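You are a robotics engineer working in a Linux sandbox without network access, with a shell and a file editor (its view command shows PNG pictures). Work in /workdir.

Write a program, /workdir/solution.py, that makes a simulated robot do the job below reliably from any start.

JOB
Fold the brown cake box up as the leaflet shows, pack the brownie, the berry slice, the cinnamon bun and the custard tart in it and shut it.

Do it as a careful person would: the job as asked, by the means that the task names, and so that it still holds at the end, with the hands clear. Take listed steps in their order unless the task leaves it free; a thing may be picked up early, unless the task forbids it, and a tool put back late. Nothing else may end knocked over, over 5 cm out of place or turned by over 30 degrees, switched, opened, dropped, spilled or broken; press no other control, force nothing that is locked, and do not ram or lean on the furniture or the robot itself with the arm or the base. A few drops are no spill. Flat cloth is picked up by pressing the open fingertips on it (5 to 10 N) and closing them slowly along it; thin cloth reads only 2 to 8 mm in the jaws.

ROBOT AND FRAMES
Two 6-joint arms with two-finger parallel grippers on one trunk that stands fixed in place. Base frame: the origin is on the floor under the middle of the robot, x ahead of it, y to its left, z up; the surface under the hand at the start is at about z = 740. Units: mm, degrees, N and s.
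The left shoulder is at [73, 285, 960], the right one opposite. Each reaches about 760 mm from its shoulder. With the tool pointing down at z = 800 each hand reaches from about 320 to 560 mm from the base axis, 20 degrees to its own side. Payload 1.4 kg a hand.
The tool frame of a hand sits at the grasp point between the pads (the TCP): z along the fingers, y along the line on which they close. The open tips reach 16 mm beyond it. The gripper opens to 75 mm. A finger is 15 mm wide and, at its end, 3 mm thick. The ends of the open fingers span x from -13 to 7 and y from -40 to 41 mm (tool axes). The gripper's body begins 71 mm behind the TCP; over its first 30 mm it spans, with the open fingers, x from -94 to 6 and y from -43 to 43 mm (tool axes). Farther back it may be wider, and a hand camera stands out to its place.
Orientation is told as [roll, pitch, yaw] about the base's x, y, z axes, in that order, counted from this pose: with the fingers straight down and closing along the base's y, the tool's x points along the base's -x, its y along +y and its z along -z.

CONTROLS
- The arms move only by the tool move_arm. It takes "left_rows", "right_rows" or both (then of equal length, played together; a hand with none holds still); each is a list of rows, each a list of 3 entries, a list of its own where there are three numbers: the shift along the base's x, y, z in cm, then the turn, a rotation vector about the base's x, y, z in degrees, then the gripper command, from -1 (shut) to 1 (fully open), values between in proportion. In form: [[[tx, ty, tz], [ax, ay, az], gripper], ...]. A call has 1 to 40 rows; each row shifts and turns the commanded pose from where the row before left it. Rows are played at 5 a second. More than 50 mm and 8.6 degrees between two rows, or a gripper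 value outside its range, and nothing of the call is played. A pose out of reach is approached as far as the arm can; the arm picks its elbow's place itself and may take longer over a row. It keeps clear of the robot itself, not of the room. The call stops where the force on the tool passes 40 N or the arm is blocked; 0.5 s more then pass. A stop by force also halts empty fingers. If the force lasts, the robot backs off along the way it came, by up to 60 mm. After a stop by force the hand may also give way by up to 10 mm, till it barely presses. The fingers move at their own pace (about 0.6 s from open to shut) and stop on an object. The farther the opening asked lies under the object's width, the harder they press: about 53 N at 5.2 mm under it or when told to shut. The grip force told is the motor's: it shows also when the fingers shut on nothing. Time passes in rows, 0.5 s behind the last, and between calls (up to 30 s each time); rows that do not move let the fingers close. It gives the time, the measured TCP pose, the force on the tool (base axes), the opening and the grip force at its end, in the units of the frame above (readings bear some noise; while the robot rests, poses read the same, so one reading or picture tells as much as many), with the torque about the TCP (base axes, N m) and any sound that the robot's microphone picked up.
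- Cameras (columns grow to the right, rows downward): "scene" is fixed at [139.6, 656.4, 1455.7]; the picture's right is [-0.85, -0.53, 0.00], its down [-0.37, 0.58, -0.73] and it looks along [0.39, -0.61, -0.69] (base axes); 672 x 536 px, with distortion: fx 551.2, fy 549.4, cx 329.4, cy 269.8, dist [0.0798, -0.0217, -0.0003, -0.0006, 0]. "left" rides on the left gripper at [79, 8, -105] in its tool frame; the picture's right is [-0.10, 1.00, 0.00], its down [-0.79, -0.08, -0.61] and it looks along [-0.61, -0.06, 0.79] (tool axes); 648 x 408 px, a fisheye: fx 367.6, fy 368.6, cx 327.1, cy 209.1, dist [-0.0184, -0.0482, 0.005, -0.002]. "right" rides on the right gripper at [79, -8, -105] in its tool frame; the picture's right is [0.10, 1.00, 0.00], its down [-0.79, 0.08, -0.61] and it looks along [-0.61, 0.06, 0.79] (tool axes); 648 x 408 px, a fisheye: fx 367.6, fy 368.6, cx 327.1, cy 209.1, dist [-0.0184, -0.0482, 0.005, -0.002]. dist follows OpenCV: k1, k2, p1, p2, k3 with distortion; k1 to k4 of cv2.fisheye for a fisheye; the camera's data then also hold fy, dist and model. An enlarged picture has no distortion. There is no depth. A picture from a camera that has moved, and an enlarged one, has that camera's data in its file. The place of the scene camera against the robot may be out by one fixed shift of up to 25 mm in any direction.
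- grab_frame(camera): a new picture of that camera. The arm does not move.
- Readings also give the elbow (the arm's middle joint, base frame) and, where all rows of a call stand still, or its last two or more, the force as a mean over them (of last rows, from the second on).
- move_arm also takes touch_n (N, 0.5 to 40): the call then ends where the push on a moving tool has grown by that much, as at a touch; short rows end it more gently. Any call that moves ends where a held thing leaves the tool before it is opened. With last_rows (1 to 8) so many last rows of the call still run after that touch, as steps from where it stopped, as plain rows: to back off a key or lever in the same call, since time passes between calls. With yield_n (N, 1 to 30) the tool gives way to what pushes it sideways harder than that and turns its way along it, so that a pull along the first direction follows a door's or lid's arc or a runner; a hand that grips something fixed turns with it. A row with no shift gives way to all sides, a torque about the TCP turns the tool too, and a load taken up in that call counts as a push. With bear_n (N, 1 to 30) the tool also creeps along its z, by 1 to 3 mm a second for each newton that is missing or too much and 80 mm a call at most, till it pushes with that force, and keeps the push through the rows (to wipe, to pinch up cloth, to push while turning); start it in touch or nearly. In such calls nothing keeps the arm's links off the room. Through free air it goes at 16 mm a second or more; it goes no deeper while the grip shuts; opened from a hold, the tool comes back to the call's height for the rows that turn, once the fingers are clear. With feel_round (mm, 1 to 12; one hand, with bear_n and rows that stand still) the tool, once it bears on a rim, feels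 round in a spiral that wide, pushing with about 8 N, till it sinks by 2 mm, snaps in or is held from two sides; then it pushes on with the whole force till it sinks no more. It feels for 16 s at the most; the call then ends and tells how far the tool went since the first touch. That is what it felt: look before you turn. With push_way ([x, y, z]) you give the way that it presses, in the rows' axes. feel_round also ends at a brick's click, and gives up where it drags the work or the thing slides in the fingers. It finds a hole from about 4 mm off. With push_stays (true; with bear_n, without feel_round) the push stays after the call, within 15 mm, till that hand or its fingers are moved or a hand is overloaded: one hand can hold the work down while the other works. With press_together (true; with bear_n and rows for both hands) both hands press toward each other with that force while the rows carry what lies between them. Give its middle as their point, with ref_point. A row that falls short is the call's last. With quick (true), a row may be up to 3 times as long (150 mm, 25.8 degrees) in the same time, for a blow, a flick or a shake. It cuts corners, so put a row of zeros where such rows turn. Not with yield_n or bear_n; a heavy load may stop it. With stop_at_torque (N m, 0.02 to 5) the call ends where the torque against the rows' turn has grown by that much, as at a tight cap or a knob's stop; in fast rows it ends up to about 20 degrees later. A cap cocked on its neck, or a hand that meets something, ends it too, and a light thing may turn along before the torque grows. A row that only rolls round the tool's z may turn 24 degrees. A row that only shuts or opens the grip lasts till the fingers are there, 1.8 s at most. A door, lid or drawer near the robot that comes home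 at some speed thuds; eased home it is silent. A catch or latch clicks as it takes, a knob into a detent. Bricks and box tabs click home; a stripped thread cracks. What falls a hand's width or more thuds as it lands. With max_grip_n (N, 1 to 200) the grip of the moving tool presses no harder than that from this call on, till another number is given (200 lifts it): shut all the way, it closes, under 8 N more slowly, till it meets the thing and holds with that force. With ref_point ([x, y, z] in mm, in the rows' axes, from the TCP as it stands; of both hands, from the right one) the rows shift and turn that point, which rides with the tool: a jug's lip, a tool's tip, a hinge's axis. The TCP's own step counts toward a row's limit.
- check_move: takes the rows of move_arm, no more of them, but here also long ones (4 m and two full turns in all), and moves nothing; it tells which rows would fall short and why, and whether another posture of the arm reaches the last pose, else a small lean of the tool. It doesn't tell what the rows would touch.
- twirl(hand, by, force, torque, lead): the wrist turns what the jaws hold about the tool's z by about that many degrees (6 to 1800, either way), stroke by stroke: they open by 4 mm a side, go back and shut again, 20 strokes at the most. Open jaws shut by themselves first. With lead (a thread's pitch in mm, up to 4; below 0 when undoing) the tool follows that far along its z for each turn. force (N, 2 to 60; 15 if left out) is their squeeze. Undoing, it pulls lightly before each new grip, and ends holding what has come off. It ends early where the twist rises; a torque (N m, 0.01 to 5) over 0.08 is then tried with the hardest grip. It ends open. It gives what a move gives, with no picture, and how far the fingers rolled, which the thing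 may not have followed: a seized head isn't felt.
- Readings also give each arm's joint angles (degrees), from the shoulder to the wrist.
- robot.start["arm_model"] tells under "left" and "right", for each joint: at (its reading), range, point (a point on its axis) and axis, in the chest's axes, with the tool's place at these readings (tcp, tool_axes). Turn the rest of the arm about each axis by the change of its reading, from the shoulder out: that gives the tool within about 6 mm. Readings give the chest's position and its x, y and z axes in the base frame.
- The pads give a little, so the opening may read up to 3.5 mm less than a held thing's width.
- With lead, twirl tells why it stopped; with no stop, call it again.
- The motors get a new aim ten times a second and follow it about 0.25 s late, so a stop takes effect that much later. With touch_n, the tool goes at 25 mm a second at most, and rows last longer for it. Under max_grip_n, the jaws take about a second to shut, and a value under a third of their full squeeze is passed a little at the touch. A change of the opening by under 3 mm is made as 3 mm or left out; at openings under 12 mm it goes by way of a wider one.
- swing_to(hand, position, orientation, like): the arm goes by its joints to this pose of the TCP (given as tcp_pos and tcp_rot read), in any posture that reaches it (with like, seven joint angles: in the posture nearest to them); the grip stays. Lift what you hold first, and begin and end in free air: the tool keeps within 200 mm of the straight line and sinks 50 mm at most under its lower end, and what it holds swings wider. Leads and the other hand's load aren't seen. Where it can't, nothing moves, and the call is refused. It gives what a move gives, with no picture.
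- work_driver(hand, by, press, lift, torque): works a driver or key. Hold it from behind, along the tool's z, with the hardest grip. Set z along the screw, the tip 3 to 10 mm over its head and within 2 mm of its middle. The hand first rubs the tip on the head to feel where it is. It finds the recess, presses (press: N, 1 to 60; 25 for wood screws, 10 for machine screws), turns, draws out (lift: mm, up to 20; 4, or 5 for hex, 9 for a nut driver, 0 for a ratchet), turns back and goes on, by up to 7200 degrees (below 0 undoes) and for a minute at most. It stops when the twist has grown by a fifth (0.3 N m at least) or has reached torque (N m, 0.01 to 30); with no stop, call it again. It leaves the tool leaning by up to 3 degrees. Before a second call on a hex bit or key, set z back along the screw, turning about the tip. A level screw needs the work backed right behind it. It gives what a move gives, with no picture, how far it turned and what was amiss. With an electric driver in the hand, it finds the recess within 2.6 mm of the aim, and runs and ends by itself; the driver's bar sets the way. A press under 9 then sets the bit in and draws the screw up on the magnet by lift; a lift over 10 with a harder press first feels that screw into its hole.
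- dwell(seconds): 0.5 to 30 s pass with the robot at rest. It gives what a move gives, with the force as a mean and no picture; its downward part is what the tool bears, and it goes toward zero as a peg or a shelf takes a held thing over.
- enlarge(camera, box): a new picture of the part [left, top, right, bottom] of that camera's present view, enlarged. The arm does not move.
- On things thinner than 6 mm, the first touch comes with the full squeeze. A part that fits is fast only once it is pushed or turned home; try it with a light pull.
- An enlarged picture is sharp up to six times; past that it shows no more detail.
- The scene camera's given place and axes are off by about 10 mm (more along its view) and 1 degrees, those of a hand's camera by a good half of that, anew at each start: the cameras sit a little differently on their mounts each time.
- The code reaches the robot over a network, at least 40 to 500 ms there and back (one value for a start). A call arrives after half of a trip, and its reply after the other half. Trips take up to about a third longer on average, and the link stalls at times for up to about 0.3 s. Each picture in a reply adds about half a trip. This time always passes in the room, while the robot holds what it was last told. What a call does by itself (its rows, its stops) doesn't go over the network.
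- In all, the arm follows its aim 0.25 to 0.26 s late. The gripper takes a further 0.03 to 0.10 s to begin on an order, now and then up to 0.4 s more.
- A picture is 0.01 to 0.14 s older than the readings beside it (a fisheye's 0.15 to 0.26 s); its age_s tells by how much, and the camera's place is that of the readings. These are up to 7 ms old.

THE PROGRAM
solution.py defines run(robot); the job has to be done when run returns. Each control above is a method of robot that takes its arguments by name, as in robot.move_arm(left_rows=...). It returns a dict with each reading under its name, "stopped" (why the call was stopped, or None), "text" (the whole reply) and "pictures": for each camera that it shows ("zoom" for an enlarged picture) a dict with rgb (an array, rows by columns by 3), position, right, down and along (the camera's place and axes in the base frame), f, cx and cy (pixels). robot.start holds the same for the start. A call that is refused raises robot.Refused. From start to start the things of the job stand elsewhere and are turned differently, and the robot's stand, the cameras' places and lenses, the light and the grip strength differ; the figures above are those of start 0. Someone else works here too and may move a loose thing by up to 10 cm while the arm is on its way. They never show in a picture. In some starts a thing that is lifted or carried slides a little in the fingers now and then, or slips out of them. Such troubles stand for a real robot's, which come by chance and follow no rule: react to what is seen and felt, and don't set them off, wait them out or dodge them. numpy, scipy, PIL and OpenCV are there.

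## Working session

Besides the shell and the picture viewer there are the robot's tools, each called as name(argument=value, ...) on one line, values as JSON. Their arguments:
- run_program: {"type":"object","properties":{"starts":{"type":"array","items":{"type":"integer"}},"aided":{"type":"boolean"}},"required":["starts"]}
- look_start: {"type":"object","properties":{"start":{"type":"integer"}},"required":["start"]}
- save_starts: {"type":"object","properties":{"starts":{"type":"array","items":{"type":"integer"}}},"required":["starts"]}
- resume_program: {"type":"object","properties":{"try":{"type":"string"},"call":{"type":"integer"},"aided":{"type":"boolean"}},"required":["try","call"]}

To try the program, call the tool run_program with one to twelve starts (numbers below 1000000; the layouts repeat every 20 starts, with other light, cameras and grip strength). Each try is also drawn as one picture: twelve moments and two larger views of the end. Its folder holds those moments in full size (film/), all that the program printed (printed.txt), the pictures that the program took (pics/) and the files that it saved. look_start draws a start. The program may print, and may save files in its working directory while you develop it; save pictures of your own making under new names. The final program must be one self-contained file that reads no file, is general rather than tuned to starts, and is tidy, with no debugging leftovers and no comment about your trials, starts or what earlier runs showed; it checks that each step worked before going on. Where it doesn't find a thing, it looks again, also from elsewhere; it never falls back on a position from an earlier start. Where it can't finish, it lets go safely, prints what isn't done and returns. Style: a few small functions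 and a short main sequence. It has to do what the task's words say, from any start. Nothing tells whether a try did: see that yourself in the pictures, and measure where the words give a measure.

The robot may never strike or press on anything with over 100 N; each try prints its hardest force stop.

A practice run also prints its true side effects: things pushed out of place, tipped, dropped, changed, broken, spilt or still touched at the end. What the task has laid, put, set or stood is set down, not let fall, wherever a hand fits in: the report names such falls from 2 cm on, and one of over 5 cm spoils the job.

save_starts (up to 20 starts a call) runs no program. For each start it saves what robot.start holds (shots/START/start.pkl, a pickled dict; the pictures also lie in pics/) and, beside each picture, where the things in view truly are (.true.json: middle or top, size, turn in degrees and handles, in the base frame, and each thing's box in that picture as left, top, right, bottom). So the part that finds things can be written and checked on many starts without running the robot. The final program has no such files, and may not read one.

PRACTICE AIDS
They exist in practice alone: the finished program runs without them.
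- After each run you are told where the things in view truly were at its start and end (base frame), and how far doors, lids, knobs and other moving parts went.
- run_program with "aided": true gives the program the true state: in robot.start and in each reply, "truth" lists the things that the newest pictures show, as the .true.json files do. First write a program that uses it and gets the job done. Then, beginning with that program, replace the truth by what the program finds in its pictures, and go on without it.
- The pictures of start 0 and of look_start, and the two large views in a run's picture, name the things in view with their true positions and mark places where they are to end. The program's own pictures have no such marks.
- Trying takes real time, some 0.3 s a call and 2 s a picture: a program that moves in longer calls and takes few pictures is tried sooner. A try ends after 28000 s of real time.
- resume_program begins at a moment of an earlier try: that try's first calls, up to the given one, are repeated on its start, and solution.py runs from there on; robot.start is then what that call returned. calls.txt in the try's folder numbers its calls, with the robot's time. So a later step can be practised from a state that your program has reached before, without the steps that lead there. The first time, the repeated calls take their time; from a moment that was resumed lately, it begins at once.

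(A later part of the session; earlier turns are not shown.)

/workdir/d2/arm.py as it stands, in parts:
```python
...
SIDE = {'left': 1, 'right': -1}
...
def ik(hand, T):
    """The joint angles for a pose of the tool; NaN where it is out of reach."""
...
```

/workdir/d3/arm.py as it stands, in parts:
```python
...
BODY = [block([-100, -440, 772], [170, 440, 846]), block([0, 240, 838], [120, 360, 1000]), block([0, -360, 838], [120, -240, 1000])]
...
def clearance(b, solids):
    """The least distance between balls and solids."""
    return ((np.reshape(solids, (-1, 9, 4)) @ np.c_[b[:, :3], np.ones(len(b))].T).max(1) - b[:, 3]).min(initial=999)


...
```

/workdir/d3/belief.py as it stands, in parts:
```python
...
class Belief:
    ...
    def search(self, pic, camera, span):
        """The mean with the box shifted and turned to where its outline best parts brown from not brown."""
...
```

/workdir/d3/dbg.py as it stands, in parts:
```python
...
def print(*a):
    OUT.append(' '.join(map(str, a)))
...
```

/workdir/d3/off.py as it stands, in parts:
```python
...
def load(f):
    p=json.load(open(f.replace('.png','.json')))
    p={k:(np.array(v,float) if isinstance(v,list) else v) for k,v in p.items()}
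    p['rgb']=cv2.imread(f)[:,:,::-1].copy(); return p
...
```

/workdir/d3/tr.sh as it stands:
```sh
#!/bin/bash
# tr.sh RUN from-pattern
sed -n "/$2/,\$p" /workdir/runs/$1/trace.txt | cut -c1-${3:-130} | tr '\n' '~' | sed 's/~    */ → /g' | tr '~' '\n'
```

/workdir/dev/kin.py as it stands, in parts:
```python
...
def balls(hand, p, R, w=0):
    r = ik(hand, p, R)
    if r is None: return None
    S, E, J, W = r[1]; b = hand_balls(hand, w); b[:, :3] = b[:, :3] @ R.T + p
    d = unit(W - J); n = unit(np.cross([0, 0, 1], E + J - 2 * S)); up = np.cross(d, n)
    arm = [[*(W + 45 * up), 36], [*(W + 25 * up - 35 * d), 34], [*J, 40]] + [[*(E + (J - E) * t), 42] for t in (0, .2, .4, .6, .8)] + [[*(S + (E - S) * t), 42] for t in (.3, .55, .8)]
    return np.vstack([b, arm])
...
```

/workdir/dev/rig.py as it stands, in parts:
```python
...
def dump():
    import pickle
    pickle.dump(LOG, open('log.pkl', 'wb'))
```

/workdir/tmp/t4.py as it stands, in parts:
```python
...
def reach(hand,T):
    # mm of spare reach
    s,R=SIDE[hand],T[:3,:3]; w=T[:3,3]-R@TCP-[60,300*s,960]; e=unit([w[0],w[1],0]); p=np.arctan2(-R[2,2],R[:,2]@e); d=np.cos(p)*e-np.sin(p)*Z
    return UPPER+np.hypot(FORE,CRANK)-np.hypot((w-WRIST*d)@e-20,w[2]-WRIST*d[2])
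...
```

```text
truly, at the start (base frame, mm): brown cake box middle [421.0, 246.0, 741.0], turned -10.0 degrees; brownie middle [485.0, -137.0, 759.0], turned -7.0 degrees; brown cake box inside top [421.0, 247.0, 743.0], turned -10.0 degrees; berry slice middle [573.0, -152.0, 759.0], turned -13.0 degrees; cinnamon bun middle [469.0, -230.0, 761.0], turned 10.0 degrees; custard tart middle [556.0, -244.0, 759.0], turned -10.0 degrees; brown cake box left front ear middle [290.0, 150.0, 741.0], turned to -0.0 degrees (shut 90.0, open 0.0); brown cake box wall top middle [394.0, 102.0, 741.0], turned to -0.0 degrees (shut 90.0, open 0.0); brown cake box front wall middle [400.0, 130.0, 741.0], turned to -0.0 degrees (shut 90.0, open 0.0); brown cake box inner wall middle [389.0, 74.0, 741.0], turned to 0.0 degrees (shut 90.0, open 0.0); brown cake box left side middle [311.0, 266.0, 741.0], turned to 0.0 degrees (shut 90.0, open 0.0); brown cake box right front ear middle [510.0, 110.0, 741.0], turned to -0.0 degrees (shut 90.0, open 0.0); brown cake box right side middle [531.0, 225.0, 741.0], turned to 0.0 degrees (shut 90.0, open 0.0); brown cake box left back ear middle [332.0, 381.0, 741.0], turned to 0.0 degrees (shut 90.0, open 0.0); brown cake box back wall middle [442.0, 361.0, 741.0], turned to -0.0 degrees (shut 90.0, open 0.0); brown cake box right back ear middle [552.0, 340.0, 741.0], turned to 0.0 degrees (shut 90.0, open 0.0)
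truly, at the end (base frame, mm): brown cake box middle [372.0, 86.0, 741.0], turned -26.0 degrees; brown cake box inside top [373.0, 87.0, 743.0], turned -26.0 degrees; brown cake box lid middle [375.0, 92.0, 789.0], turned to 94.5 degrees (shut 90.0, open 0.0); brown cake box left lid wing middle [302.0, 124.0, 769.0], turned to 96.2 degrees (shut 90.0, open 0.0); brown cake box back wall middle [413.0, 169.0, 767.0], turned to 87.7 degrees (shut 90.0, open 0.0); brown cake box left side middle [294.0, 123.0, 767.0], turned to 89.6 degrees (shut 90.0, open 0.0); brown cake box wall top middle [334.0, 6.0, 793.0], turned to 81.9 degrees (shut 90.0, open 0.0); brown cake box lid flap middle [338.0, 14.0, 765.0], turned to 85.3 degrees (shut 90.0, open 0.0); brown cake box inner wall middle [336.0, 9.0, 768.0], turned to 97.2 degrees (shut 90.0, open 0.0); brown cake box right side middle [450.0, 48.0, 767.0], turned to 89.6 degrees (shut 90.0, open 0.0); brown cake box front wall middle [333.0, 3.0, 767.0], turned to 89.5 degrees (shut 90.0, open 0.0); serving slate middle [521.0, -191.0, 744.0], turned -10.0 degrees
truly, parts that move: brown cake box left front ear turns from 90 (shut) to 0 (open) degrees: -0 at the start, -0 to 162.7 on the way, 89.6 at the end; brown cake box wall top turns from 90 (shut) to 0 (open) degrees: -0 at the start, -0 to 97.9 on the way, 81.9 at the end; brown cake box front wall turns from 90 (shut) to 0 (open) degrees: -0 at the start, -0 to 90.6 on the way, 89.5 at the end; brown cake box inner wall turns from 90 (shut) to 0 (open) degrees: 0 at the start, 0 to 109 on the way, 97.2 at the end; brown cake box left side turns from 90 (shut) to 0 (open) degrees: 0 at the start, 0 to 131.9 on the way, 89.6 at the end; brown cake box right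 front ear turns from 90 (shut) to 0 (open) degrees: -0 at the start, -24.4 to 162.6 on the way, 89.6 at the end; brown cake box right side turns from 90 (shut) to 0 (open) degrees: 0 at the start, 0 to 149 on the way, 89.6 at the end; brown cake box left back ear turns from 90 (shut) to 0 (open) degrees: 0 at the start, 0 to 165.8 on the way, 89.5 at the end
a 0s b 478s c 652s d 752s e 830s f 998s g 1204s h 1288s | 1 retries

start 129: the program ran to its end; ended at 1271 s after 620 calls; force stops 0; side effects: none; picture: runs/091_start129/film.png
truly, at the start (base frame, mm): brown cake box middle [364.0, 199.0, 741.0], turned 18.0 degrees; brownie middle [397.0, -235.0, 759.0], turned -59.0 degrees; brown cake box inside top [363.0, 201.0, 743.0], turned 18.0 degrees; berry slice middle [439.0, -313.0, 759.0], turned -65.0 degrees; cinnamon bun middle [314.0, -279.0, 761.0], turned -42.0 degrees; custard tart middle [356.0, -356.0, 759.0], turned -62.0 degrees; brown cake box left front ear middle [294.0, 53.0, 741.0], turned to -0.0 degrees (shut 90.0, open 0.0); brown cake box left side middle [257.0, 164.0, 741.0], turned to 0.0 degrees (shut 90.0, open 0.0); brown cake box wall top middle [409.0, 61.0, 741.0], turned to -0.0 degrees (shut 90.0, open 0.0); brown cake box front wall middle [400.0, 88.0, 741.0], turned to -0.0 degrees (shut 90.0, open 0.0); serving slate middle [377.0, -296.0, 744.0], turned -62.0 degrees; brown cake box inner wall middle [418.0, 34.0, 741.0], turned to 0.0 degrees (shut 90.0, open 0.0); brown cake box right front ear middle [507.0, 123.0, 741.0], turned to -0.0 degrees (shut 90.0, open 0.0); brown cake box left back ear middle [221.0, 275.0, 741.0], turned to 0.0 degrees (shut 90.0, open 0.0); brown cake box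 right side middle [470.0, 234.0, 741.0], turned to 0.0 degrees (shut 90.0, open 0.0); brown cake box back wall middle [327.0, 311.0, 741.0], turned to -0.0 degrees (shut 90.0, open 0.0)
truly, at the end (base frame, mm): brown cake box back wall middle [432.0, 166.0, 767.0], turned to 87.7 degrees (shut 90.0, open 0.0); brown cake box lid middle [402.0, 85.0, 789.0], turned to 94.5 degrees (shut 90.0, open 0.0); brown cake box left lid wing middle [326.0, 110.0, 769.0], turned to 96.1 degrees (shut 90.0, open 0.0); brown cake box left side middle [319.0, 108.0, 767.0], turned to 90.1 degrees (shut 90.0, open 0.0); brown cake box right side middle [482.0, 49.0, 767.0], turned to 89.6 degrees (shut 90.0, open 0.0); brown cake box wall top middle [370.0, -5.0, 793.0], turned to 84.6 degrees (shut 90.0, open 0.0); brown cake box inner wall middle [371.0, -1.0, 768.0], turned to 94.5 degrees (shut 90.0, open 0.0); brown cake box front wall middle [369.0, -8.0, 767.0], turned to 89.5 degrees (shut 90.0, open 0.0); leaflet middle [713.0, 174.0, 873.0], turned -90.0 degrees; serving slate middle [377.0, -296.0, 744.0], turned -62.0 degrees
truly, parts that move: brown cake box left front ear turns from 90 (shut) to 0 (open) degrees: -0 at the start, -0 to 163.8 on the way, 89.6 at the end; brown cake box left side turns from 90 (shut) to 0 (open) degrees: 0 at the start, 0 to 130.2 on the way, 90.1 at the end; brown cake box wall top turns from 90 (shut) to 0 (open) degrees: -0 at the start, -0 to 97.9 on the way, 84.6 at the end; brown cake box front wall turns from 90 (shut) to 0 (open) degrees: -0 at the start, -0 to 90.6 on the way, 89.5 at the end; brown cake box inner wall turns from 90 (shut) to 0 (open) degrees: 0 at the start, 0 to 108.5 on the way, 94.5 at the end;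 brown cake box right front ear turns from 90 (shut) to 0 (open) degrees: -0 at the start, -25.5 to 163.1 on the way, 89.6 at the end; brown cake box left back ear turns from 90 (shut) to 0 (open) degrees: 0 at the start, 0 to 165.4 on the way, 89.5 at the end; brown cake box right side turns from 90 (shut) to 0 (open) degrees: 0 at the start, 0 to 149.5 on the way, 89.6 at the end
a 0s b 353s c 611s d 706s e 780s f 930s g 1111s h 1271s | 0 retries

start 131: the program ran to its end; ended at 1472 s after 588 calls; force stops 0; side effects: none; picture: runs/091_start131/film.png
truly, at the start (base frame, mm): brown cake box middle [282.0, 141.0, 741.0], turned -10.0 degrees; brownie middle [297.0, -278.0, 759.0], turned 138.0 degrees; brown cake box inside top [282.0, 143.0, 743.0], turned -10.0 degrees; berry slice middle [234.0, -215.0, 759.0], turned 132.0 degrees; cinnamon bun middle [363.0, -211.0, 761.0], turned 155.0 degrees; custard tart middle [300.0, -150.0, 759.0], turned 135.0 degrees; brown cake box right side middle [392.0, 121.0, 741.0], turned to 0.0 degrees (shut 90.0, open 0.0); brown cake box front wall middle [261.0, 25.0, 741.0], turned to -0.0 degrees (shut 90.0, open 0.0); brown cake box right front ear middle [372.0, 6.0, 741.0], turned to -0.0 degrees (shut 90.0, open 0.0); brown cake box wall top middle [256.0, -3.0, 741.0], turned to -0.0 degrees (shut 90.0, open 0.0); brown cake box inner wall middle [251.0, -31.0, 741.0], turned to 0.0 degrees (shut 90.0, open 0.0); brown cake box left side middle [171.0, 161.0, 741.0], turned to 0.0 degrees (shut 90.0, open 0.0); brown cake box back wall middle [302.0, 256.0, 741.0], turned to -0.0 degrees (shut 90.0, open 0.0); brown cake box left front ear middle [151.0, 45.0, 741.0], turned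 to -0.0 degrees (shut 90.0, open 0.0); brown cake box right back ear middle [413.0, 236.0, 741.0], turned to 0.0 degrees (shut 90.0, open 0.0); serving slate middle [298.0, -213.0, 744.0], turned 135.0 degrees
truly, at the end (base frame, mm): brown cake box middle [391.0, 129.0, 741.0], turned 5.0 degrees; brown cake box inside top [391.0, 131.0, 743.0], turned 5.0 degrees; brown cake box lid middle [390.0, 136.0, 789.0], turned to 94.5 degrees (shut 90.0, open 0.0); brown cake box left lid wing middle [311.0, 127.0, 769.0], turned to 97.1 degrees (shut 90.0, open 0.0); brown cake box left side middle [305.0, 121.0, 767.0], turned to 90.1 degrees (shut 90.0, open 0.0); brown cake box back wall middle [383.0, 222.0, 767.0], turned to 87.7 degrees (shut 90.0, open 0.0); brown cake box wall top middle [399.0, 41.0, 793.0], turned to 84.7 degrees (shut 90.0, open 0.0); brown cake box lid flap middle [398.0, 49.0, 765.0], turned to 85.3 degrees (shut 90.0, open 0.0); brown cake box inner wall middle [399.0, 45.0, 768.0], turned to 94.5 degrees (shut 90.0, open 0.0); brown cake box right side middle [477.0, 137.0, 767.0], turned to 89.6 degrees (shut 90.0, open 0.0); brown cake box front wall middle [399.0, 38.0, 767.0], turned to 89.5 degrees (shut 90.0, open 0.0); leaflet middle [667.0, 151.0, 873.0], turned -79.0 degrees; serving slate middle [298.0, -213.0, 744.0], turned 135.0 degrees
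truly, parts that move: brown cake box right side turns from 90 (shut) to 0 (open) degrees: 0 at the start, 0 to 148.9 on the way, 89.6 at the end; brown cake box front wall turns from 90 (shut) to 0 (open) degrees: -0 at the start, -0 to 90.6 on the way, 89.5 at the end; brown cake box right front ear turns from 90 (shut) to 0 (open) degrees: -0 at the start, -24.7 to 161 on the way, 89.6 at the end; brown cake box wall top turns from 90 (shut) to 0 (open) degrees: -0 at the start, -0 to 98.2 on the way, 84.7 at the end; brown cake box inner wall turns from 90 (shut) to 0 (open) degrees: 0 at the start, 0 to 108.6 on the way, 94.5 at the end; brown cake box left side turns from 90 (shut) to 0 (open) degrees: 0 at the start, 0 to 134.2 on the way, 90.1 at the end; brown cake box back wall turns from 90 (shut) to 0 (open) degrees: -0 at the start, -2 to 90.5 on the way, 87.7 at the end; brown cake box left front ear turns from 90 (shut) to 0 (open) degrees: -0 at the start, -0.1 to 161.7 on the way, 89.6 at the end
a 0s b 549s c 763s d 882s e 968s f 1156s g 1367s h 1470s | 0 retries

start 134: the program ran to its end; ended at 1466 s after 650 calls; force stops 0; side effects: none; picture: runs/091_start134/film.png
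truly, at the start (base frame, mm): brown cake box middle [407.0, 114.0, 741.0], turned 32.0 degrees; brownie middle [585.0, -319.0, 759.0], turned 25.0 degrees; brown cake box inside top [406.0, 115.0, 743.0], turned 32.0 degrees; berry slice middle [667.0, -284.0, 759.0], turned 19.0 degrees; cinnamon bun middle [622.0, -405.0, 761.0], turned 42.0 degrees; custard tart middle [703.0, -370.0, 759.0], turned 22.0 degrees; brown cake box left side middle [312.0, 55.0, 741.0], turned to 0.0 degrees (shut 90.0, open 0.0); brown cake box left front ear middle [374.0, -45.0, 741.0], turned to -0.0 degrees (shut 90.0, open 0.0); brown cake box left back ear middle [250.0, 154.0, 741.0], turned to 0.0 degrees (shut 90.0, open 0.0); brown cake box front wall middle [469.0, 14.0, 741.0], turned to -0.0 degrees (shut 90.0, open 0.0); brown cake box wall top middle [484.0, -11.0, 741.0], turned to -0.0 degrees (shut 90.0, open 0.0); brown cake box back wall middle [345.0, 213.0, 741.0], turned to -0.0 degrees (shut 90.0, open 0.0); brown cake box inner wall middle [499.0, -35.0, 741.0], turned to -0.0 degrees (shut 90.0, open 0.0); serving slate middle [645.0, -344.0, 744.0], turned 22.0 degrees; brown cake box left lid wing middle [198.0, 258.0, 741.0], turned to 0.0 degrees (shut 90.0, open 0.0); brown cake box right side middle [502.0, 173.0, 741.0], turned to -0.0 degrees (shut 90.0, open 0.0)
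truly, at the end (base frame, mm): brown cake box middle [393.0, 108.0, 741.0], turned -26.0 degrees; brownie middle [440.0, 123.0, 754.0], turned 65.0 degrees; brown cake box inside top [394.0, 109.0, 743.0], turned -26.0 degrees; berry slice middle [351.0, 95.0, 754.0], turned 64.0 degrees; cinnamon bun middle [377.0, 155.0, 756.0], turned 105.0 degrees; custard tart middle [703.0, -370.0, 759.0], turned 22.0 degrees; serving slate middle [645.0, -344.0, 744.0], turned 22.0 degrees; brown cake box left lid wing middle [397.0, 299.0, 839.0], turned to 97.8 degrees (shut 90.0, open 0.0); brown cake box lid flap middle [491.0, 311.0, 917.0], turned to 60.0 degrees (shut 90.0, open 0.0); brown cake box lid middle [475.0, 278.0, 826.0], turned to 43.6 degrees (shut 90.0, open 0.0); brown cake box left back ear middle [379.0, 212.0, 767.0], turned to 91.1 degrees (shut 90.0, open 0.0)
truly, parts that move: brown cake box left side turns from 90 (shut) to 0 (open) degrees: 0 at the start, 0 to 135.3 on the way, 89.6 at the end; brown cake box left front ear turns from 90 (shut) to 0 (open) degrees: -0 at the start, -1.8 to 163.7 on the way, 89.6 at the end; brown cake box left back ear turns from 90 (shut) to 0 (open) degrees: 0 at the start, -1.8 to 165.2 on the way, 91.1 at the end; brown cake box front wall turns from 90 (shut) to 0 (open) degrees: -0 at the start, -0 to 90.6 on the way, 89.5 at the end; brown cake box wall top turns from 90 (shut) to 0 (open) degrees: -0 at the start, -0 to 98.1 on the way, 83.6 at the end; brown cake box back wall turns from 90 (shut) to 0 (open) degrees: -0 at the start, -1.3 to 85.3 on the way, 13.3 at the end; brown cake box inner wall turns from 90 (shut) to 0 (open) degrees: -0 at the start, -0 to 108.6 on the way, 95.6 at the end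; brown cake box left lid wing turns from 90 (shut) to 0 (open) degrees: 0 at the start, 0 to 172 on the way, 97.8 at the end
a 0s b 380s c 601s d 711s e 789s f 988s | 11 retries CRASH Trouble('could not pack the cakes') [('pack_cakes', 1781)] T[393 108 741 -26.0 ]

start 137: the program ran to its end; ended at 923 s after 405 calls; force stops 0; side effects: none; picture: runs/091_start137/film.png
truly, at the start (base frame, mm): brown cake box middle [431.0, 278.0, 741.0], turned -24.0 degrees; brownie middle [533.0, -55.0, 759.0], turned -95.0 degrees; brown cake box inside top [432.0, 279.0, 743.0], turned -24.0 degrees; berry slice middle [521.0, -143.0, 759.0], turned -101.0 degrees; cinnamon bun middle [440.0, -42.0, 761.0], turned -78.0 degrees; custard tart middle [429.0, -130.0, 759.0], turned -98.0 degrees; brown cake box left front ear middle [281.0, 217.0, 741.0], turned to -0.0 degrees (shut 90.0, open 0.0); brown cake box left side middle [329.0, 324.0, 741.0], turned to 0.0 degrees (shut 90.0, open 0.0); brown cake box front wall middle [383.0, 171.0, 741.0], turned to -0.0 degrees (shut 90.0, open 0.0); brown cake box wall top middle [371.0, 145.0, 741.0], turned to -0.0 degrees (shut 90.0, open 0.0); brown cake box inner wall middle [359.0, 119.0, 741.0], turned to 0.0 degrees (shut 90.0, open 0.0); brown cake box right front ear middle [484.0, 124.0, 741.0], turned to -0.0 degrees (shut 90.0, open 0.0); brown cake box left back ear middle [378.0, 430.0, 741.0], turned to 0.0 degrees (shut 90.0, open 0.0); brown cake box right side middle [533.0, 231.0, 741.0], turned to 0.0 degrees (shut 90.0, open 0.0); brown cake box back wall middle [480.0, 384.0, 741.0], turned to -0.0 degrees (shut 90.0, open 0.0); brown cake box right back ear middle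 [582.0, 337.0, 741.0], turned to 0.0 degrees (shut 90.0, open 0.0)
truly, at the end (base frame, mm): brown cake box middle [331.0, 196.0, 742.0], turned -11.0 degrees; brownie middle [526.0, -59.0, 759.0], turned -92.0 degrees; brown cake box inside top [331.0, 197.0, 743.0], turned -11.0 degrees; berry slice middle [520.0, -147.0, 759.0], turned -98.0 degrees; cinnamon bun middle [433.0, -52.0, 761.0], turned -75.0 degrees; custard tart middle [427.0, -140.0, 759.0], turned -95.0 degrees; brown cake box right back ear middle [404.0, 272.0, 768.0], turned to 89.2 degrees (shut 90.0, open 0.0); brown cake box left back ear middle [290.0, 295.0, 767.0], turned to 85.2 degrees (shut 90.0, open 0.0); brown cake box back wall middle [352.0, 311.0, 741.0], turned to -0.0 degrees (shut 90.0, open 0.0); brown cake box right side middle [416.0, 180.0, 767.0], turned to 88.8 degrees (shut 90.0, open 0.0); brown cake box left side middle [246.0, 211.0, 767.0], turned to 90.0 degrees (shut 90.0, open 0.0); brown cake box lid middle [373.0, 421.0, 741.0], turned to -0.0 degrees (shut 90.0, open 0.0); brown cake box wall top middle [314.0, 109.0, 793.0], turned to 80.9 degrees (shut 90.0, open 0.0); brown cake box inner wall middle [315.0, 112.0, 768.0], turned to 98.2 degrees (shut 90.0, open 0.0); brown cake box right lid wing middle [473.0, 406.0, 742.0], turned to 0.1 degrees (shut 90.0, open 0.0); brown cake box left lid wing middle [273.0, 443.0, 742.0], turned to 0.1 degrees (shut 90.0, open 0.0)
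truly, parts that move: brown cake box left front ear turns from 90 (shut) to 0 (open) degrees: -0 at the start, -1 to 161.7 on the way, 89.6 at the end; brown cake box left side turns from 90 (shut) to 0 (open) degrees: 0 at the start, 0 to 134.7 on the way, 90 at the end; brown cake box front wall turns from 90 (shut) to 0 (open) degrees: -0 at the start, -0 to 90.6 on the way, 89.5 at the end; brown cake box wall top turns from 90 (shut) to 0 (open) degrees: -0 at the start, -0 to 98.1 on the way, 80.9 at the end; brown cake box inner wall turns from 90 (shut) to 0 (open) degrees: 0 at the start, 0 to 109 on the way, 98.2 at the end; brown cake box right front ear turns from 90 (shut) to 0 (open) degrees: -0 at the start, -23.7 to 162.7 on the way, 89.6 at the end; brown cake box left back ear turns from 90 (shut) to 0 (open) degrees: 0 at the start, -0.9 to 162.9 on the way, 85.2 at the end; brown cake box right side turns from 90 (shut) to 0 (open) degrees: 0 at the start, 0 to 148.7 on the way, 88.8 at the end
a 0s b 466s c 660s d 765s | 5 retries CRASH Trouble('could not raise the lid') [('raise_lid', 1593), ('until', 1103)] T[331 196 742 -11.0 ]

start 139: the program ran to its end; ended at 1291 s after 595 calls; force stops 0; side effects: none; picture: runs/091_start139/film.png
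truly, at the start (base frame, mm): brown cake box middle [423.0, 152.0, 741.0], turned 28.0 degrees; brownie middle [651.0, -125.0, 759.0], turned -81.0 degrees; brown cake box inside top [422.0, 153.0, 743.0], turned 28.0 degrees; berry slice middle [662.0, -214.0, 759.0], turned -87.0 degrees; cinnamon bun middle [558.0, -136.0, 761.0], turned -64.0 degrees; custard tart middle [569.0, -224.0, 759.0], turned -84.0 degrees; brown cake box left side middle [324.0, 99.0, 741.0], turned to 0.0 degrees (shut 90.0, open 0.0); brown cake box left back ear middle [269.0, 202.0, 741.0], turned to 0.0 degrees (shut 90.0, open 0.0); brown cake box back wall middle [368.0, 255.0, 741.0], turned to -0.0 degrees (shut 90.0, open 0.0); brown cake box left front ear middle [379.0, -5.0, 741.0], turned to -0.0 degrees (shut 90.0, open 0.0); brown cake box front wall middle [478.0, 48.0, 741.0], turned to -0.0 degrees (shut 90.0, open 0.0); brown cake box wall top middle [491.0, 23.0, 741.0], turned to -0.0 degrees (shut 90.0, open 0.0); brown cake box left lid wing middle [224.0, 310.0, 741.0], turned to 0.0 degrees (shut 90.0, open 0.0); brown cake box right side middle [522.0, 204.0, 741.0], turned to -0.0 degrees (shut 90.0, open 0.0); brown cake box lid middle [315.0, 354.0, 741.0], turned to 0.0 degrees (shut 90.0, open 0.0); brown cake box inner wall middle [504.0, -3.0, 741.0], turned to -0.0 degrees (shut 90.0, open 0.0)
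truly, at the end (base frame, mm): brown cake box middle [417.0, 89.0, 741.0], turned -17.0 degrees; brown cake box inside top [418.0, 90.0, 743.0], turned -17.0 degrees; brown cake box lid middle [420.0, 95.0, 789.0], turned to 94.5 degrees (shut 90.0, open 0.0); brown cake box left lid wing middle [342.0, 116.0, 769.0], turned to 96.1 degrees (shut 90.0, open 0.0); brown cake box back wall middle [445.0, 177.0, 767.0], turned to 87.7 degrees (shut 90.0, open 0.0); brown cake box left side middle [335.0, 114.0, 767.0], turned to 90.1 degrees (shut 90.0, open 0.0); brown cake box wall top middle [391.0, 4.0, 793.0], turned to 82.3 degrees (shut 90.0, open 0.0); brown cake box right lid wing middle [495.0, 69.0, 769.0], turned to 96.0 degrees (shut 90.0, open 0.0); brown cake box lid flap middle [394.0, 12.0, 765.0], turned to 85.3 degrees (shut 90.0, open 0.0); brown cake box inner wall middle [392.0, 8.0, 768.0], turned to 96.9 degrees (shut 90.0, open 0.0); brown cake box right side middle [500.0, 63.0, 767.0], turned to 89.6 degrees (shut 90.0, open 0.0); brown cake box front wall middle [390.0, 1.0, 767.0], turned to 89.5 degrees (shut 90.0, open 0.0); leaflet middle [771.0, 167.0, 873.0], turned -85.0 degrees
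truly, parts that move: brown cake box left side turns from 90 (shut) to 0 (open) degrees: 0 at the start, 0 to 129.4 on the way, 90.1 at the end; brown cake box left back ear turns from 90 (shut) to 0 (open) degrees: 0 at the start, 0 to 165.8 on the way, 89.5 at the end; brown cake box back wall turns from 90 (shut) to 0 (open) degrees: -0 at the start, -1.5 to 90.5 on the way, 87.7 at the end; brown cake box left front ear turns from 90 (shut) to 0 (open) degrees: -0 at the start, -0 to 164.5 on the way, 89.6 at the end; brown cake box front wall turns from 90 (shut) to 0 (open) degrees: -0 at the start, -0 to 90.7 on the way, 89.5 at the end; brown cake box wall top turns from 90 (shut) to 0 (open) degrees: -0 at the start, -0 to 98 on the way, 82.3 at the end; brown cake box left lid wing turns from 90 (shut) to 0 (open) degrees: 0 at the start, 0 to 172 on the way, 96.1 at the end; brown cake box right side turns from 90 (shut) to 0 (open) degrees: -0 at the start, -0 to 149.5 on the way, 89.6 at the end
a 0s b 431s c 638s d 742s e 822s f 1028s g 1207s h 1290s | 0 retries
```

```bash
cd /workdir; for s in 120 128; do echo "### $s"; d3/tr.sh 091_start$s "mark f" 200 | sed '/mark g/,$d' | grep -v "^  room"; done; echo "### 134"; d3/tr.sh 091_start134 "mark f" 150 | grep -v "^  grip\|^  put" | head -18; echo "### 137"; d3/tr.sh 091_start137 "mark d" 170 | head -16;  grep -H "Another\|  ! " runs/091_start{120,122,123,124}/trace.txt | grep -v click | cut -c15-200
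```

```text
### 120
== mark f call 502 1040s T[389 181 741 0.0 rim=87 inner=94 back=25 ear++=84 wing-=96 tuck=60 wing+=96]
  place room 14 [370.  80. -25.]
  ! 1051 ["right hand out of reach: row 9 (row 9: the arm would meet the robot's body; short by 11.0 mm and 0.0 degrees)"]
  cinnamon bun off [1.  0.1] (25, 210, 0)
  grip [ 133. -290.   19.] w46.7/2 F [-1.  0. -0.] T[371 96 741 -26.0 back=14 lid=43]
  put [-34.  40.  14.] w46.4/2 F [ 0.  4. -2.] T[371 96 741 -26.0 ]
  custard tart off [-3.6 -4. ] (25, 0, 0)
  grip [ 206. -344.   19.] w46.4/3 F [-0. -2.  0.] T[371 96 741 -26.0 ]
  put [35. 39. 13.] w35.7/6 F [1. 2. 0.] T[371 96 741 -26.0 ]
Another try to pack a cake: a cake is not found.
  ! 1158 ['right hand out of reach: row 9 (row 9: joint 4 at its end (1 is at the shoulder); short by 13.0 mm and 0.0 degrees)']
  ! 1158 ['right hand out of reach: row 1 (row 1: joint 4 at its end (1 is at the shoulder); short by 8.0 mm and 0.0 degrees)']
  brownie off [-3.9 -4.9] (25, 90, 0)
  grip [ 185. -215.   19.] w46.4/2 F [-0.  1. -0.] T[371 96 741 -26.0 ]
  put [-36. -30.  14.] w44.5/3 F [-0.  1.  1.] T[371 96 741 -26.0 ]
  berry slice off [ 6. -2.] (25, 0, 0)
  grip [ 260. -272.   20.] w38.4/4 F [ 0. -1. -2.] T[371 96 741 -26.0 ]
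  put [ 35. -28.  15.] w38.4/5 F [-1.  2. -3.] T[371 96 741 -26.0 ] → true: bro [-34 -35  13] -89 ber [ 37 -26  13] 1 cin [-34  37  15] 62 cus [37 37 13] -13 → seen: [35. 33.] [-34.  32.] [ 36. -29.] [-34. -37.]
### 128
== mark f call 461 998s T[400 167 741 -2.0 back=30 ear++=85 wing-=96 tuck=60 wing+=97]
  place room 13 [370.  80. -25.]
  custard tart off [-0.4 -1. ] (25, 150, 0)
  grip [ 310. -221.   19.] w46.5/3 F [-0. -0. -1.] T[374 85 741 -26.0 back=15]
  put [-36.  40.  15.] w46.5/2 F [-0.  1. -4.] T[374 85 741 -26.0 ]
  cinnamon bun off None (25, 0, 0)
Another try to pack a cake: the cinnamon bun is not where it was.
  brownie off [2.8 0.4] (25, 180, 0)
  grip [ 200. -153.   17.] w44.8/4 F [ 1.  0. -2.] T[374 85 741 -26.0 ]
  put [35. 39. 14.] w44.8/3 F [ 1.  3. -2.] T[374 85 741 -26.0 ]
  berry slice off [ 4.3 -3.8] (30, 0, 0)
  grip [ 284. -124.   22.] w41.3/2 F [-0. -1.  0.] T[374 85 741 -26.0 ]
  put [-35. -27.  14.] w41.3/2 F [-1. -2. -1.] T[374 85 741 -26.0 ]
  cinnamon bun off [2.  0.5] (25, 120, 0)
  grip [ 285. -221.   21.] w47.6/2 F [-1. -1. -0.] T[374 85 741 -26.0 ]
  put [ 36. -28.  13.] w38.5/7 F [ 1.  1. -0.] T[374 85 741 -26.0 ] → true: bro [36 35 13] 90 ber [-32 -32  13] 0 cin [ 38 -32  15] 161 cus [-35  36  13] 138 → seen: [35. 33.] [-33.  35.] [ 38. -34.] [-32. -33.]
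### 134
== mark f call 441 988s T[393 182 741 0.0 rim=85 back=28 inner=96 wing-=98 lid=46 wing+=97 tuck=60]
  place room 11 [390.  80. -25.]
  room 14 (25, 180, 0)
  cinnamon bun off [-2. -1.] (25, 180, 0)
  room 29 (25, 0, 0)
  brownie off [ 17.6 -19.9] (25, 0, 0)
Another try to pack a cake: the brownie is not where it was.
  room 12 (30, 0, 0)
  brownie off [-1.3  0.7] (30, 0, 0)
  room 9 (44, 150, 0)
  custard tart off None (44, 150, 0)
Another try to pack a cake: the custard tart is not where it was.
  room 13 (40, 270, 0)
  berry slice off [-0.9  1.9] (40, 270, 0)
  room 8 (44, 300, 0)
  custard tart off None (44, 300, 0)
Another try to pack a cake: the custard tart is not where it was.
  room 8 (44, 330, 0)
### 137
== mark d call 365 765s T[331 196 742 -11.0 ]
  room 1 (30, 0, -1)
  ! 781 ["right hand out of reach: row 4 (row 4: the arm would meet the robot's body; short by 18.0 mm and 0.0 degrees)"]
Another try to raise the lid: the right hand ran into something. → 
  ! 812 ["right hand out of reach: row 4 (row 4: the arm would meet the robot's body; short by 18.0 mm and 0.0 degrees)"]
Another try to raise the lid: the right hand ran into something. → 
  ! 844 ["right hand out of reach: row 4 (row 4: the arm would meet the robot's body; short by 19.0 mm and 0.0 degrees)"]
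Another try to raise the lid: the right hand ran into something. → 
  ! 875 ["right hand out of reach: row 4 (row 4: the arm would meet the robot's body; short by 17.0 mm and 0.0 degrees)"]
Another try to raise the lid: the right hand ran into something. → 
  ! 907 ["right hand out of reach: row 4 (row 4: the arm would meet the robot's body; short by 16.0 mm and 0.0 degrees)"]
Another try to raise the lid: the right hand ran into something. → 
CRASH Trouble('could not raise the lid') [('raise_lid', 1593), ('until', 1103)] T[331 196 742 -11.0 ]
120/trace.txt:  ! 1051 ["right hand out of reach: row 9 (row 9: the arm would meet the robot's body; short by 11.0 mm and 0.0 degrees)"]
120/trace.txt:Another try to pack a cake: a cake is not found.
120/trace.txt:  ! 1158 ['right hand out of reach: row 9 (row 9: joint 4 at its end (1 is at the shoulder); short by 13.0 mm and 0.0 degrees)']
120/trace.txt:  ! 1158 ['right hand out of reach: row 1 (row 1: joint 4 at its end (1 is at the shoulder); short by 8.0 mm and 0.0 degrees)']
120/trace.txt:  ! 1289 ['stopped in row 4: the force at 43 N']
122/trace.txt:Another try to pack a cake: the brownie is not where it was.
123/trace.txt:  ! 140 ['stopped in row 2: the force at 40 N']
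123/trace.txt:Another try to raise the right side wall: the left hand ran into something.
123/trace.txt:  ! 172 ['stopped in row 1: the force at 46 N']
123/trace.txt:Another try to raise the right side wall: the left hand ran into something.
123/trace.txt:  ! 204 ['stopped in row 5: the force at 40 N']
123/trace.txt:Another try to raise the right side wall: the left hand ran into something.
124/trace.txt:Another try to fold the front wall: the right hand cannot reach [412. 150. 774.].
124/trace.txt:Another try to raise the lid: the left hand does not see the box.
124/trace.txt:Another try to pack a cake: the berry slice is not where it was.
```

```bash
cd /workdir && cat > tmp/q4.py <<'EOF'
import pickle,sys,numpy as np
L=pickle.load(open('/workdir/runs/%s/log.pkl'%sys.argv[1],'rb')); h='right'; name=sys.argv[4]
for k,e in enumerate(L):
    r=e['r']
    if float(sys.argv[2])<r['clock']<float(sys.argv[3]) and e.get('cmd'):
        t=[(t['centre'],t['yaw'],t.get('tilt')) for t in r.get('truth') or [] if t['name']==name]
        print(k,r['clock'],np.round(r[h+'_tcp_pos']).astype(int),np.round(r[h+'_ft_force']).astype(int),r[h+'_width'],r[h+'_gripper_force'],*t,(r['stopped'] or '')[:100])
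EOF
python3 tmp/q4.py 091_start120 1104 1130 "custard tart"; python3 tmp/q4.py 091_start128 1170 1200 "cinnamon bun"; grep -n "max_grip" runs/091_start120/calls.txt | tail -3 | cut -c1-200; ls runs/091_start120 | grep -v "^v\|^c[0-9]"
```

```text
536 1105.2 [ 399 -304  774] [0 0 2] 74.5 0.1 ([407.0, -300.0, 759.0], -63.0, 0) 
537 1106.0 [ 398 -306  772] [0 1 1] 74.5 0.0 ([407.0, -300.0, 759.0], -63.0, 0) 
538 1111.0 [ 400 -306  772] [1 1 0] 46.4 2.6 ([408.0, -301.0, 759.0], -63.0, 0) 
539 1112.8 [ 397 -306  827] [ 1  1 -2] 46.4 2.6 ([406.0, -301.0, 814.0], -63.0, 0) 
540 1118.3 [414 109 833] [-2 -3  0] 46.4 2.7 ([421.0, 114.0, 814.0], -41.0, 1) 
541 1119.1 [414 111 831] [-1 -3  0] 46.4 2.2 ([422.0, 115.0, 812.0], -41.0, 2) 
542 1121.3 [414 109 772] [-1  0  0] 46.4 1.7 ([421.0, 114.0, 754.0], -41.0, 0) 
543 1122.3 [415 109 769] [-4 -3  4] 45.2 10.0 ([421.0, 114.0, 754.0], -41.0, 0) 
544 1123.8 [414 112 768] [-2 -3  1] 42.9 16.2 ([422.0, 115.0, 754.0], -40.0, 0) 
545 1125.3 [416 111 768] [1 0 0] 36.9 1.4 ([422.0, 115.0, 754.0], -40.0, 1) 
546 1126.7 [414 110 767] [-2 -1  0] 35.7 6.2 ([420.0, 113.0, 754.0], -39.0, 1) 
547 1128.7 [413 110 767] [ 2  2 -1] 49.0 0.0 ([420.0, 113.0, 754.0], -39.0, 0) 
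554 1170.8 [ 531 -234  767] [2 1 0] 74.9 0.0 ([537.0, -236.0, 761.0], 9.0, 0) 
555 1171.7 [ 531 -234  768] [ 2  2 -1] 74.9 0.0 ([537.0, -236.0, 761.0], 9.0, 0) 
556 1172.6 [ 534 -234  770] [2 1 0] 74.9 0.1 ([537.0, -236.0, 761.0], 9.0, 0) 
557 1173.5 [ 531 -233  770] [2 0 0] 74.9 0.2 ([537.0, -236.0, 761.0], 9.0, 0) 
558 1178.8 [ 532 -233  771] [1 1 0] 47.6 2.0 ([535.0, -237.0, 761.0], 9.0, 0) 
559 1180.7 [ 533 -234  821] [-2  0 -1] 47.6 2.6 ([536.0, -237.0, 811.0], 9.0, 1) 
560 1187.9 [397  29 823] [-2 -1  0] 47.6 2.0 ([397.0, 40.0, 813.0], 134.0, 2) 
561 1188.8 [394  30 824] [-2 -2  0] 47.6 2.5 ([394.0, 42.0, 814.0], 135.0, 1) 
562 1191.1 [395  30 764] [0 0 3] 47.6 1.6 ([394.0, 41.0, 756.0], 135.0, 0) 
563 1192.9 [395  31 761] [1 0 1] 40.6 1.8 ([394.0, 41.0, 756.0], 135.0, 1) 
564 1194.3 [395  30 762] [-1  0  0] 38.5 6.6 ([394.0, 40.0, 757.0], 135.0, 0) 
565 1196.4 [395  30 762] [0 0 1] 51.4 0.1 ([394.0, 40.0, 756.0], 135.0, 0) 
566 1198.5 [397  29 819] [0 1 0] 51.4 0.1 ([394.0, 40.0, 756.0], 135.0, 0) 
calls.txt
film
film.png
log.pkl
mark_a.pkl
mark_b.pkl
mark_c.pkl
mark_d.pkl
mark_e.pkl
mark_f.pkl
mark_g.pkl
mark_h.pkl
pics
printed.txt
solution.py
trace.txt
```

```bash
cd /workdir && cat > tmp/k1.py <<'EOF'
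import os,sys,glob
os.environ['MODS']='geo arm blank eye belief rig core'
exec(open('d3/off.py').read())
np.set_printoptions(precision=0)
D=[]
for f in sorted(glob.glob('runs/09*/log.pkl')):
    L=pickle.load(open(f,'rb'))
    for k,e in enumerate(L):
        if not e.get('cmd'): continue
        r=e['r']
        for h in SIDE:
            hit=bool(re.search(h+" hand out of reach[^\n]*robot's body",r['text']))
            q=np.delete(np.array(r[h+'_joint angles'],float),2); w=min(75,r[h+'_width'])
            if r[h+'_tcp_pos'][0]>400 and not hit or abs(r[h+'_tcp_pos'][1])>500: continue
            qc=q if hit else ik(h,e['cmd'][h])
            if np.isnan(qc[0]): continue
            b=balls(h,qc,w)[:-3]; c=np.array([[clearance(b[i:i+1],[S]) for S in BODY] for i in range(len(b))]) if hit or clearance(b,BODY)<14 else None
            if c is not None:
                i,j=np.unravel_index(c.argmin(),c.shape); D.append((hit,f[5:17],k,h,c.min(),i,j,b[i],qc,w,c[26].min(),b[26]))
pickle.dump(D,open('tmp/k1.pkl','wb'))
seen=set()
for d in D:
    if d[0] and (d[1],d[5]) not in seen: seen.add((d[1],d[5])); print('HIT',*d[1:4],'%.0f ball %d solid %d'%d[4:7],d[7],'q',d[8],'cam %.0f'%d[10],d[11])
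from collections import defaultdict
G=defaultdict(list)
for d in D:
    if not d[0]: G[d[3],d[5],d[6]].append(d)
for k,v in G.items():
    v.sort(key=lambda d:d[4]); print(k,len(v),*['%.0f%s'%(d[4],d[7][:3]) for d in v[:12:3]])
EOF
python3 tmp/k1.py; ls runs/091_start134/c*.jpg | tail -4
```

```text
HIT 090_start116 460 right 0 ball 26 solid 0 [192.  59. 841.  22.] q [ 60.  38.  98.  43. 126.  83.] cam 0 [192.  59. 841.  22.]
HIT 090_start76/ 434 right -0 ball 26 solid 0 [192.  62. 838.  22.] q [ 60.  39.  97.  42. 125.  83.] cam -0 [192.  62. 838.  22.]
HIT 090_start78/ 510 right 2 ball 26 solid 0 [194.  69. 848.  22.] q [ 62.  37.  97.  44. 130.  87.] cam 2 [194.  69. 848.  22.]
HIT 090_start91/ 568 right 1 ball 26 solid 2 [ 143. -271.  963.   22.] q [ 18. -10. 141.  44.  83.   1.] cam 1 [ 143. -271.  963.   22.]
HIT 091_start120 504 right 3 ball 26 solid 0 [195.  78. 843.  22.] q [ 62.  36. 100.  41. 129.  92.] cam 3 [195.  78. 843.  22.]
HIT 091_start131 470 right 13 ball 26 solid 0 [205.  85. 806.  22.] q [ 62.  44.  96.  32. 130.  81.] cam 13 [205.  85. 806.  22.]
HIT 091_start137 369 right -1 ball 26 solid 0 [176. 120. 867.  22.] q [ 64.  48.  76.  50. 116.  74.] cam -1 [176. 120. 867.  22.]
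('right', np.int64(26), np.int64(0)) 36 -10[ 166. -286.  858.] -7[ 167. -287.  861.] 0[192.  68. 818.] 3[195.  40. 815.]
('right', np.int64(26), np.int64(2)) 1 14[ 156. -297.  948.]
('right', np.int64(5), np.int64(0)) 3 7[ 193. -184.  866.]
('left', np.int64(5), np.int64(0)) 1 14[200. 378. 866.]
('left', np.int64(17), np.int64(0)) 1 6[191. 258. 846.]
('left', np.int64(20), np.int64(0)) 1 11[205. 266. 875.]
runs/091_start134/c697.jpg
runs/091_start134/c700.jpg
runs/091_start134/c703.jpg
runs/091_start134/c706.jpg
```

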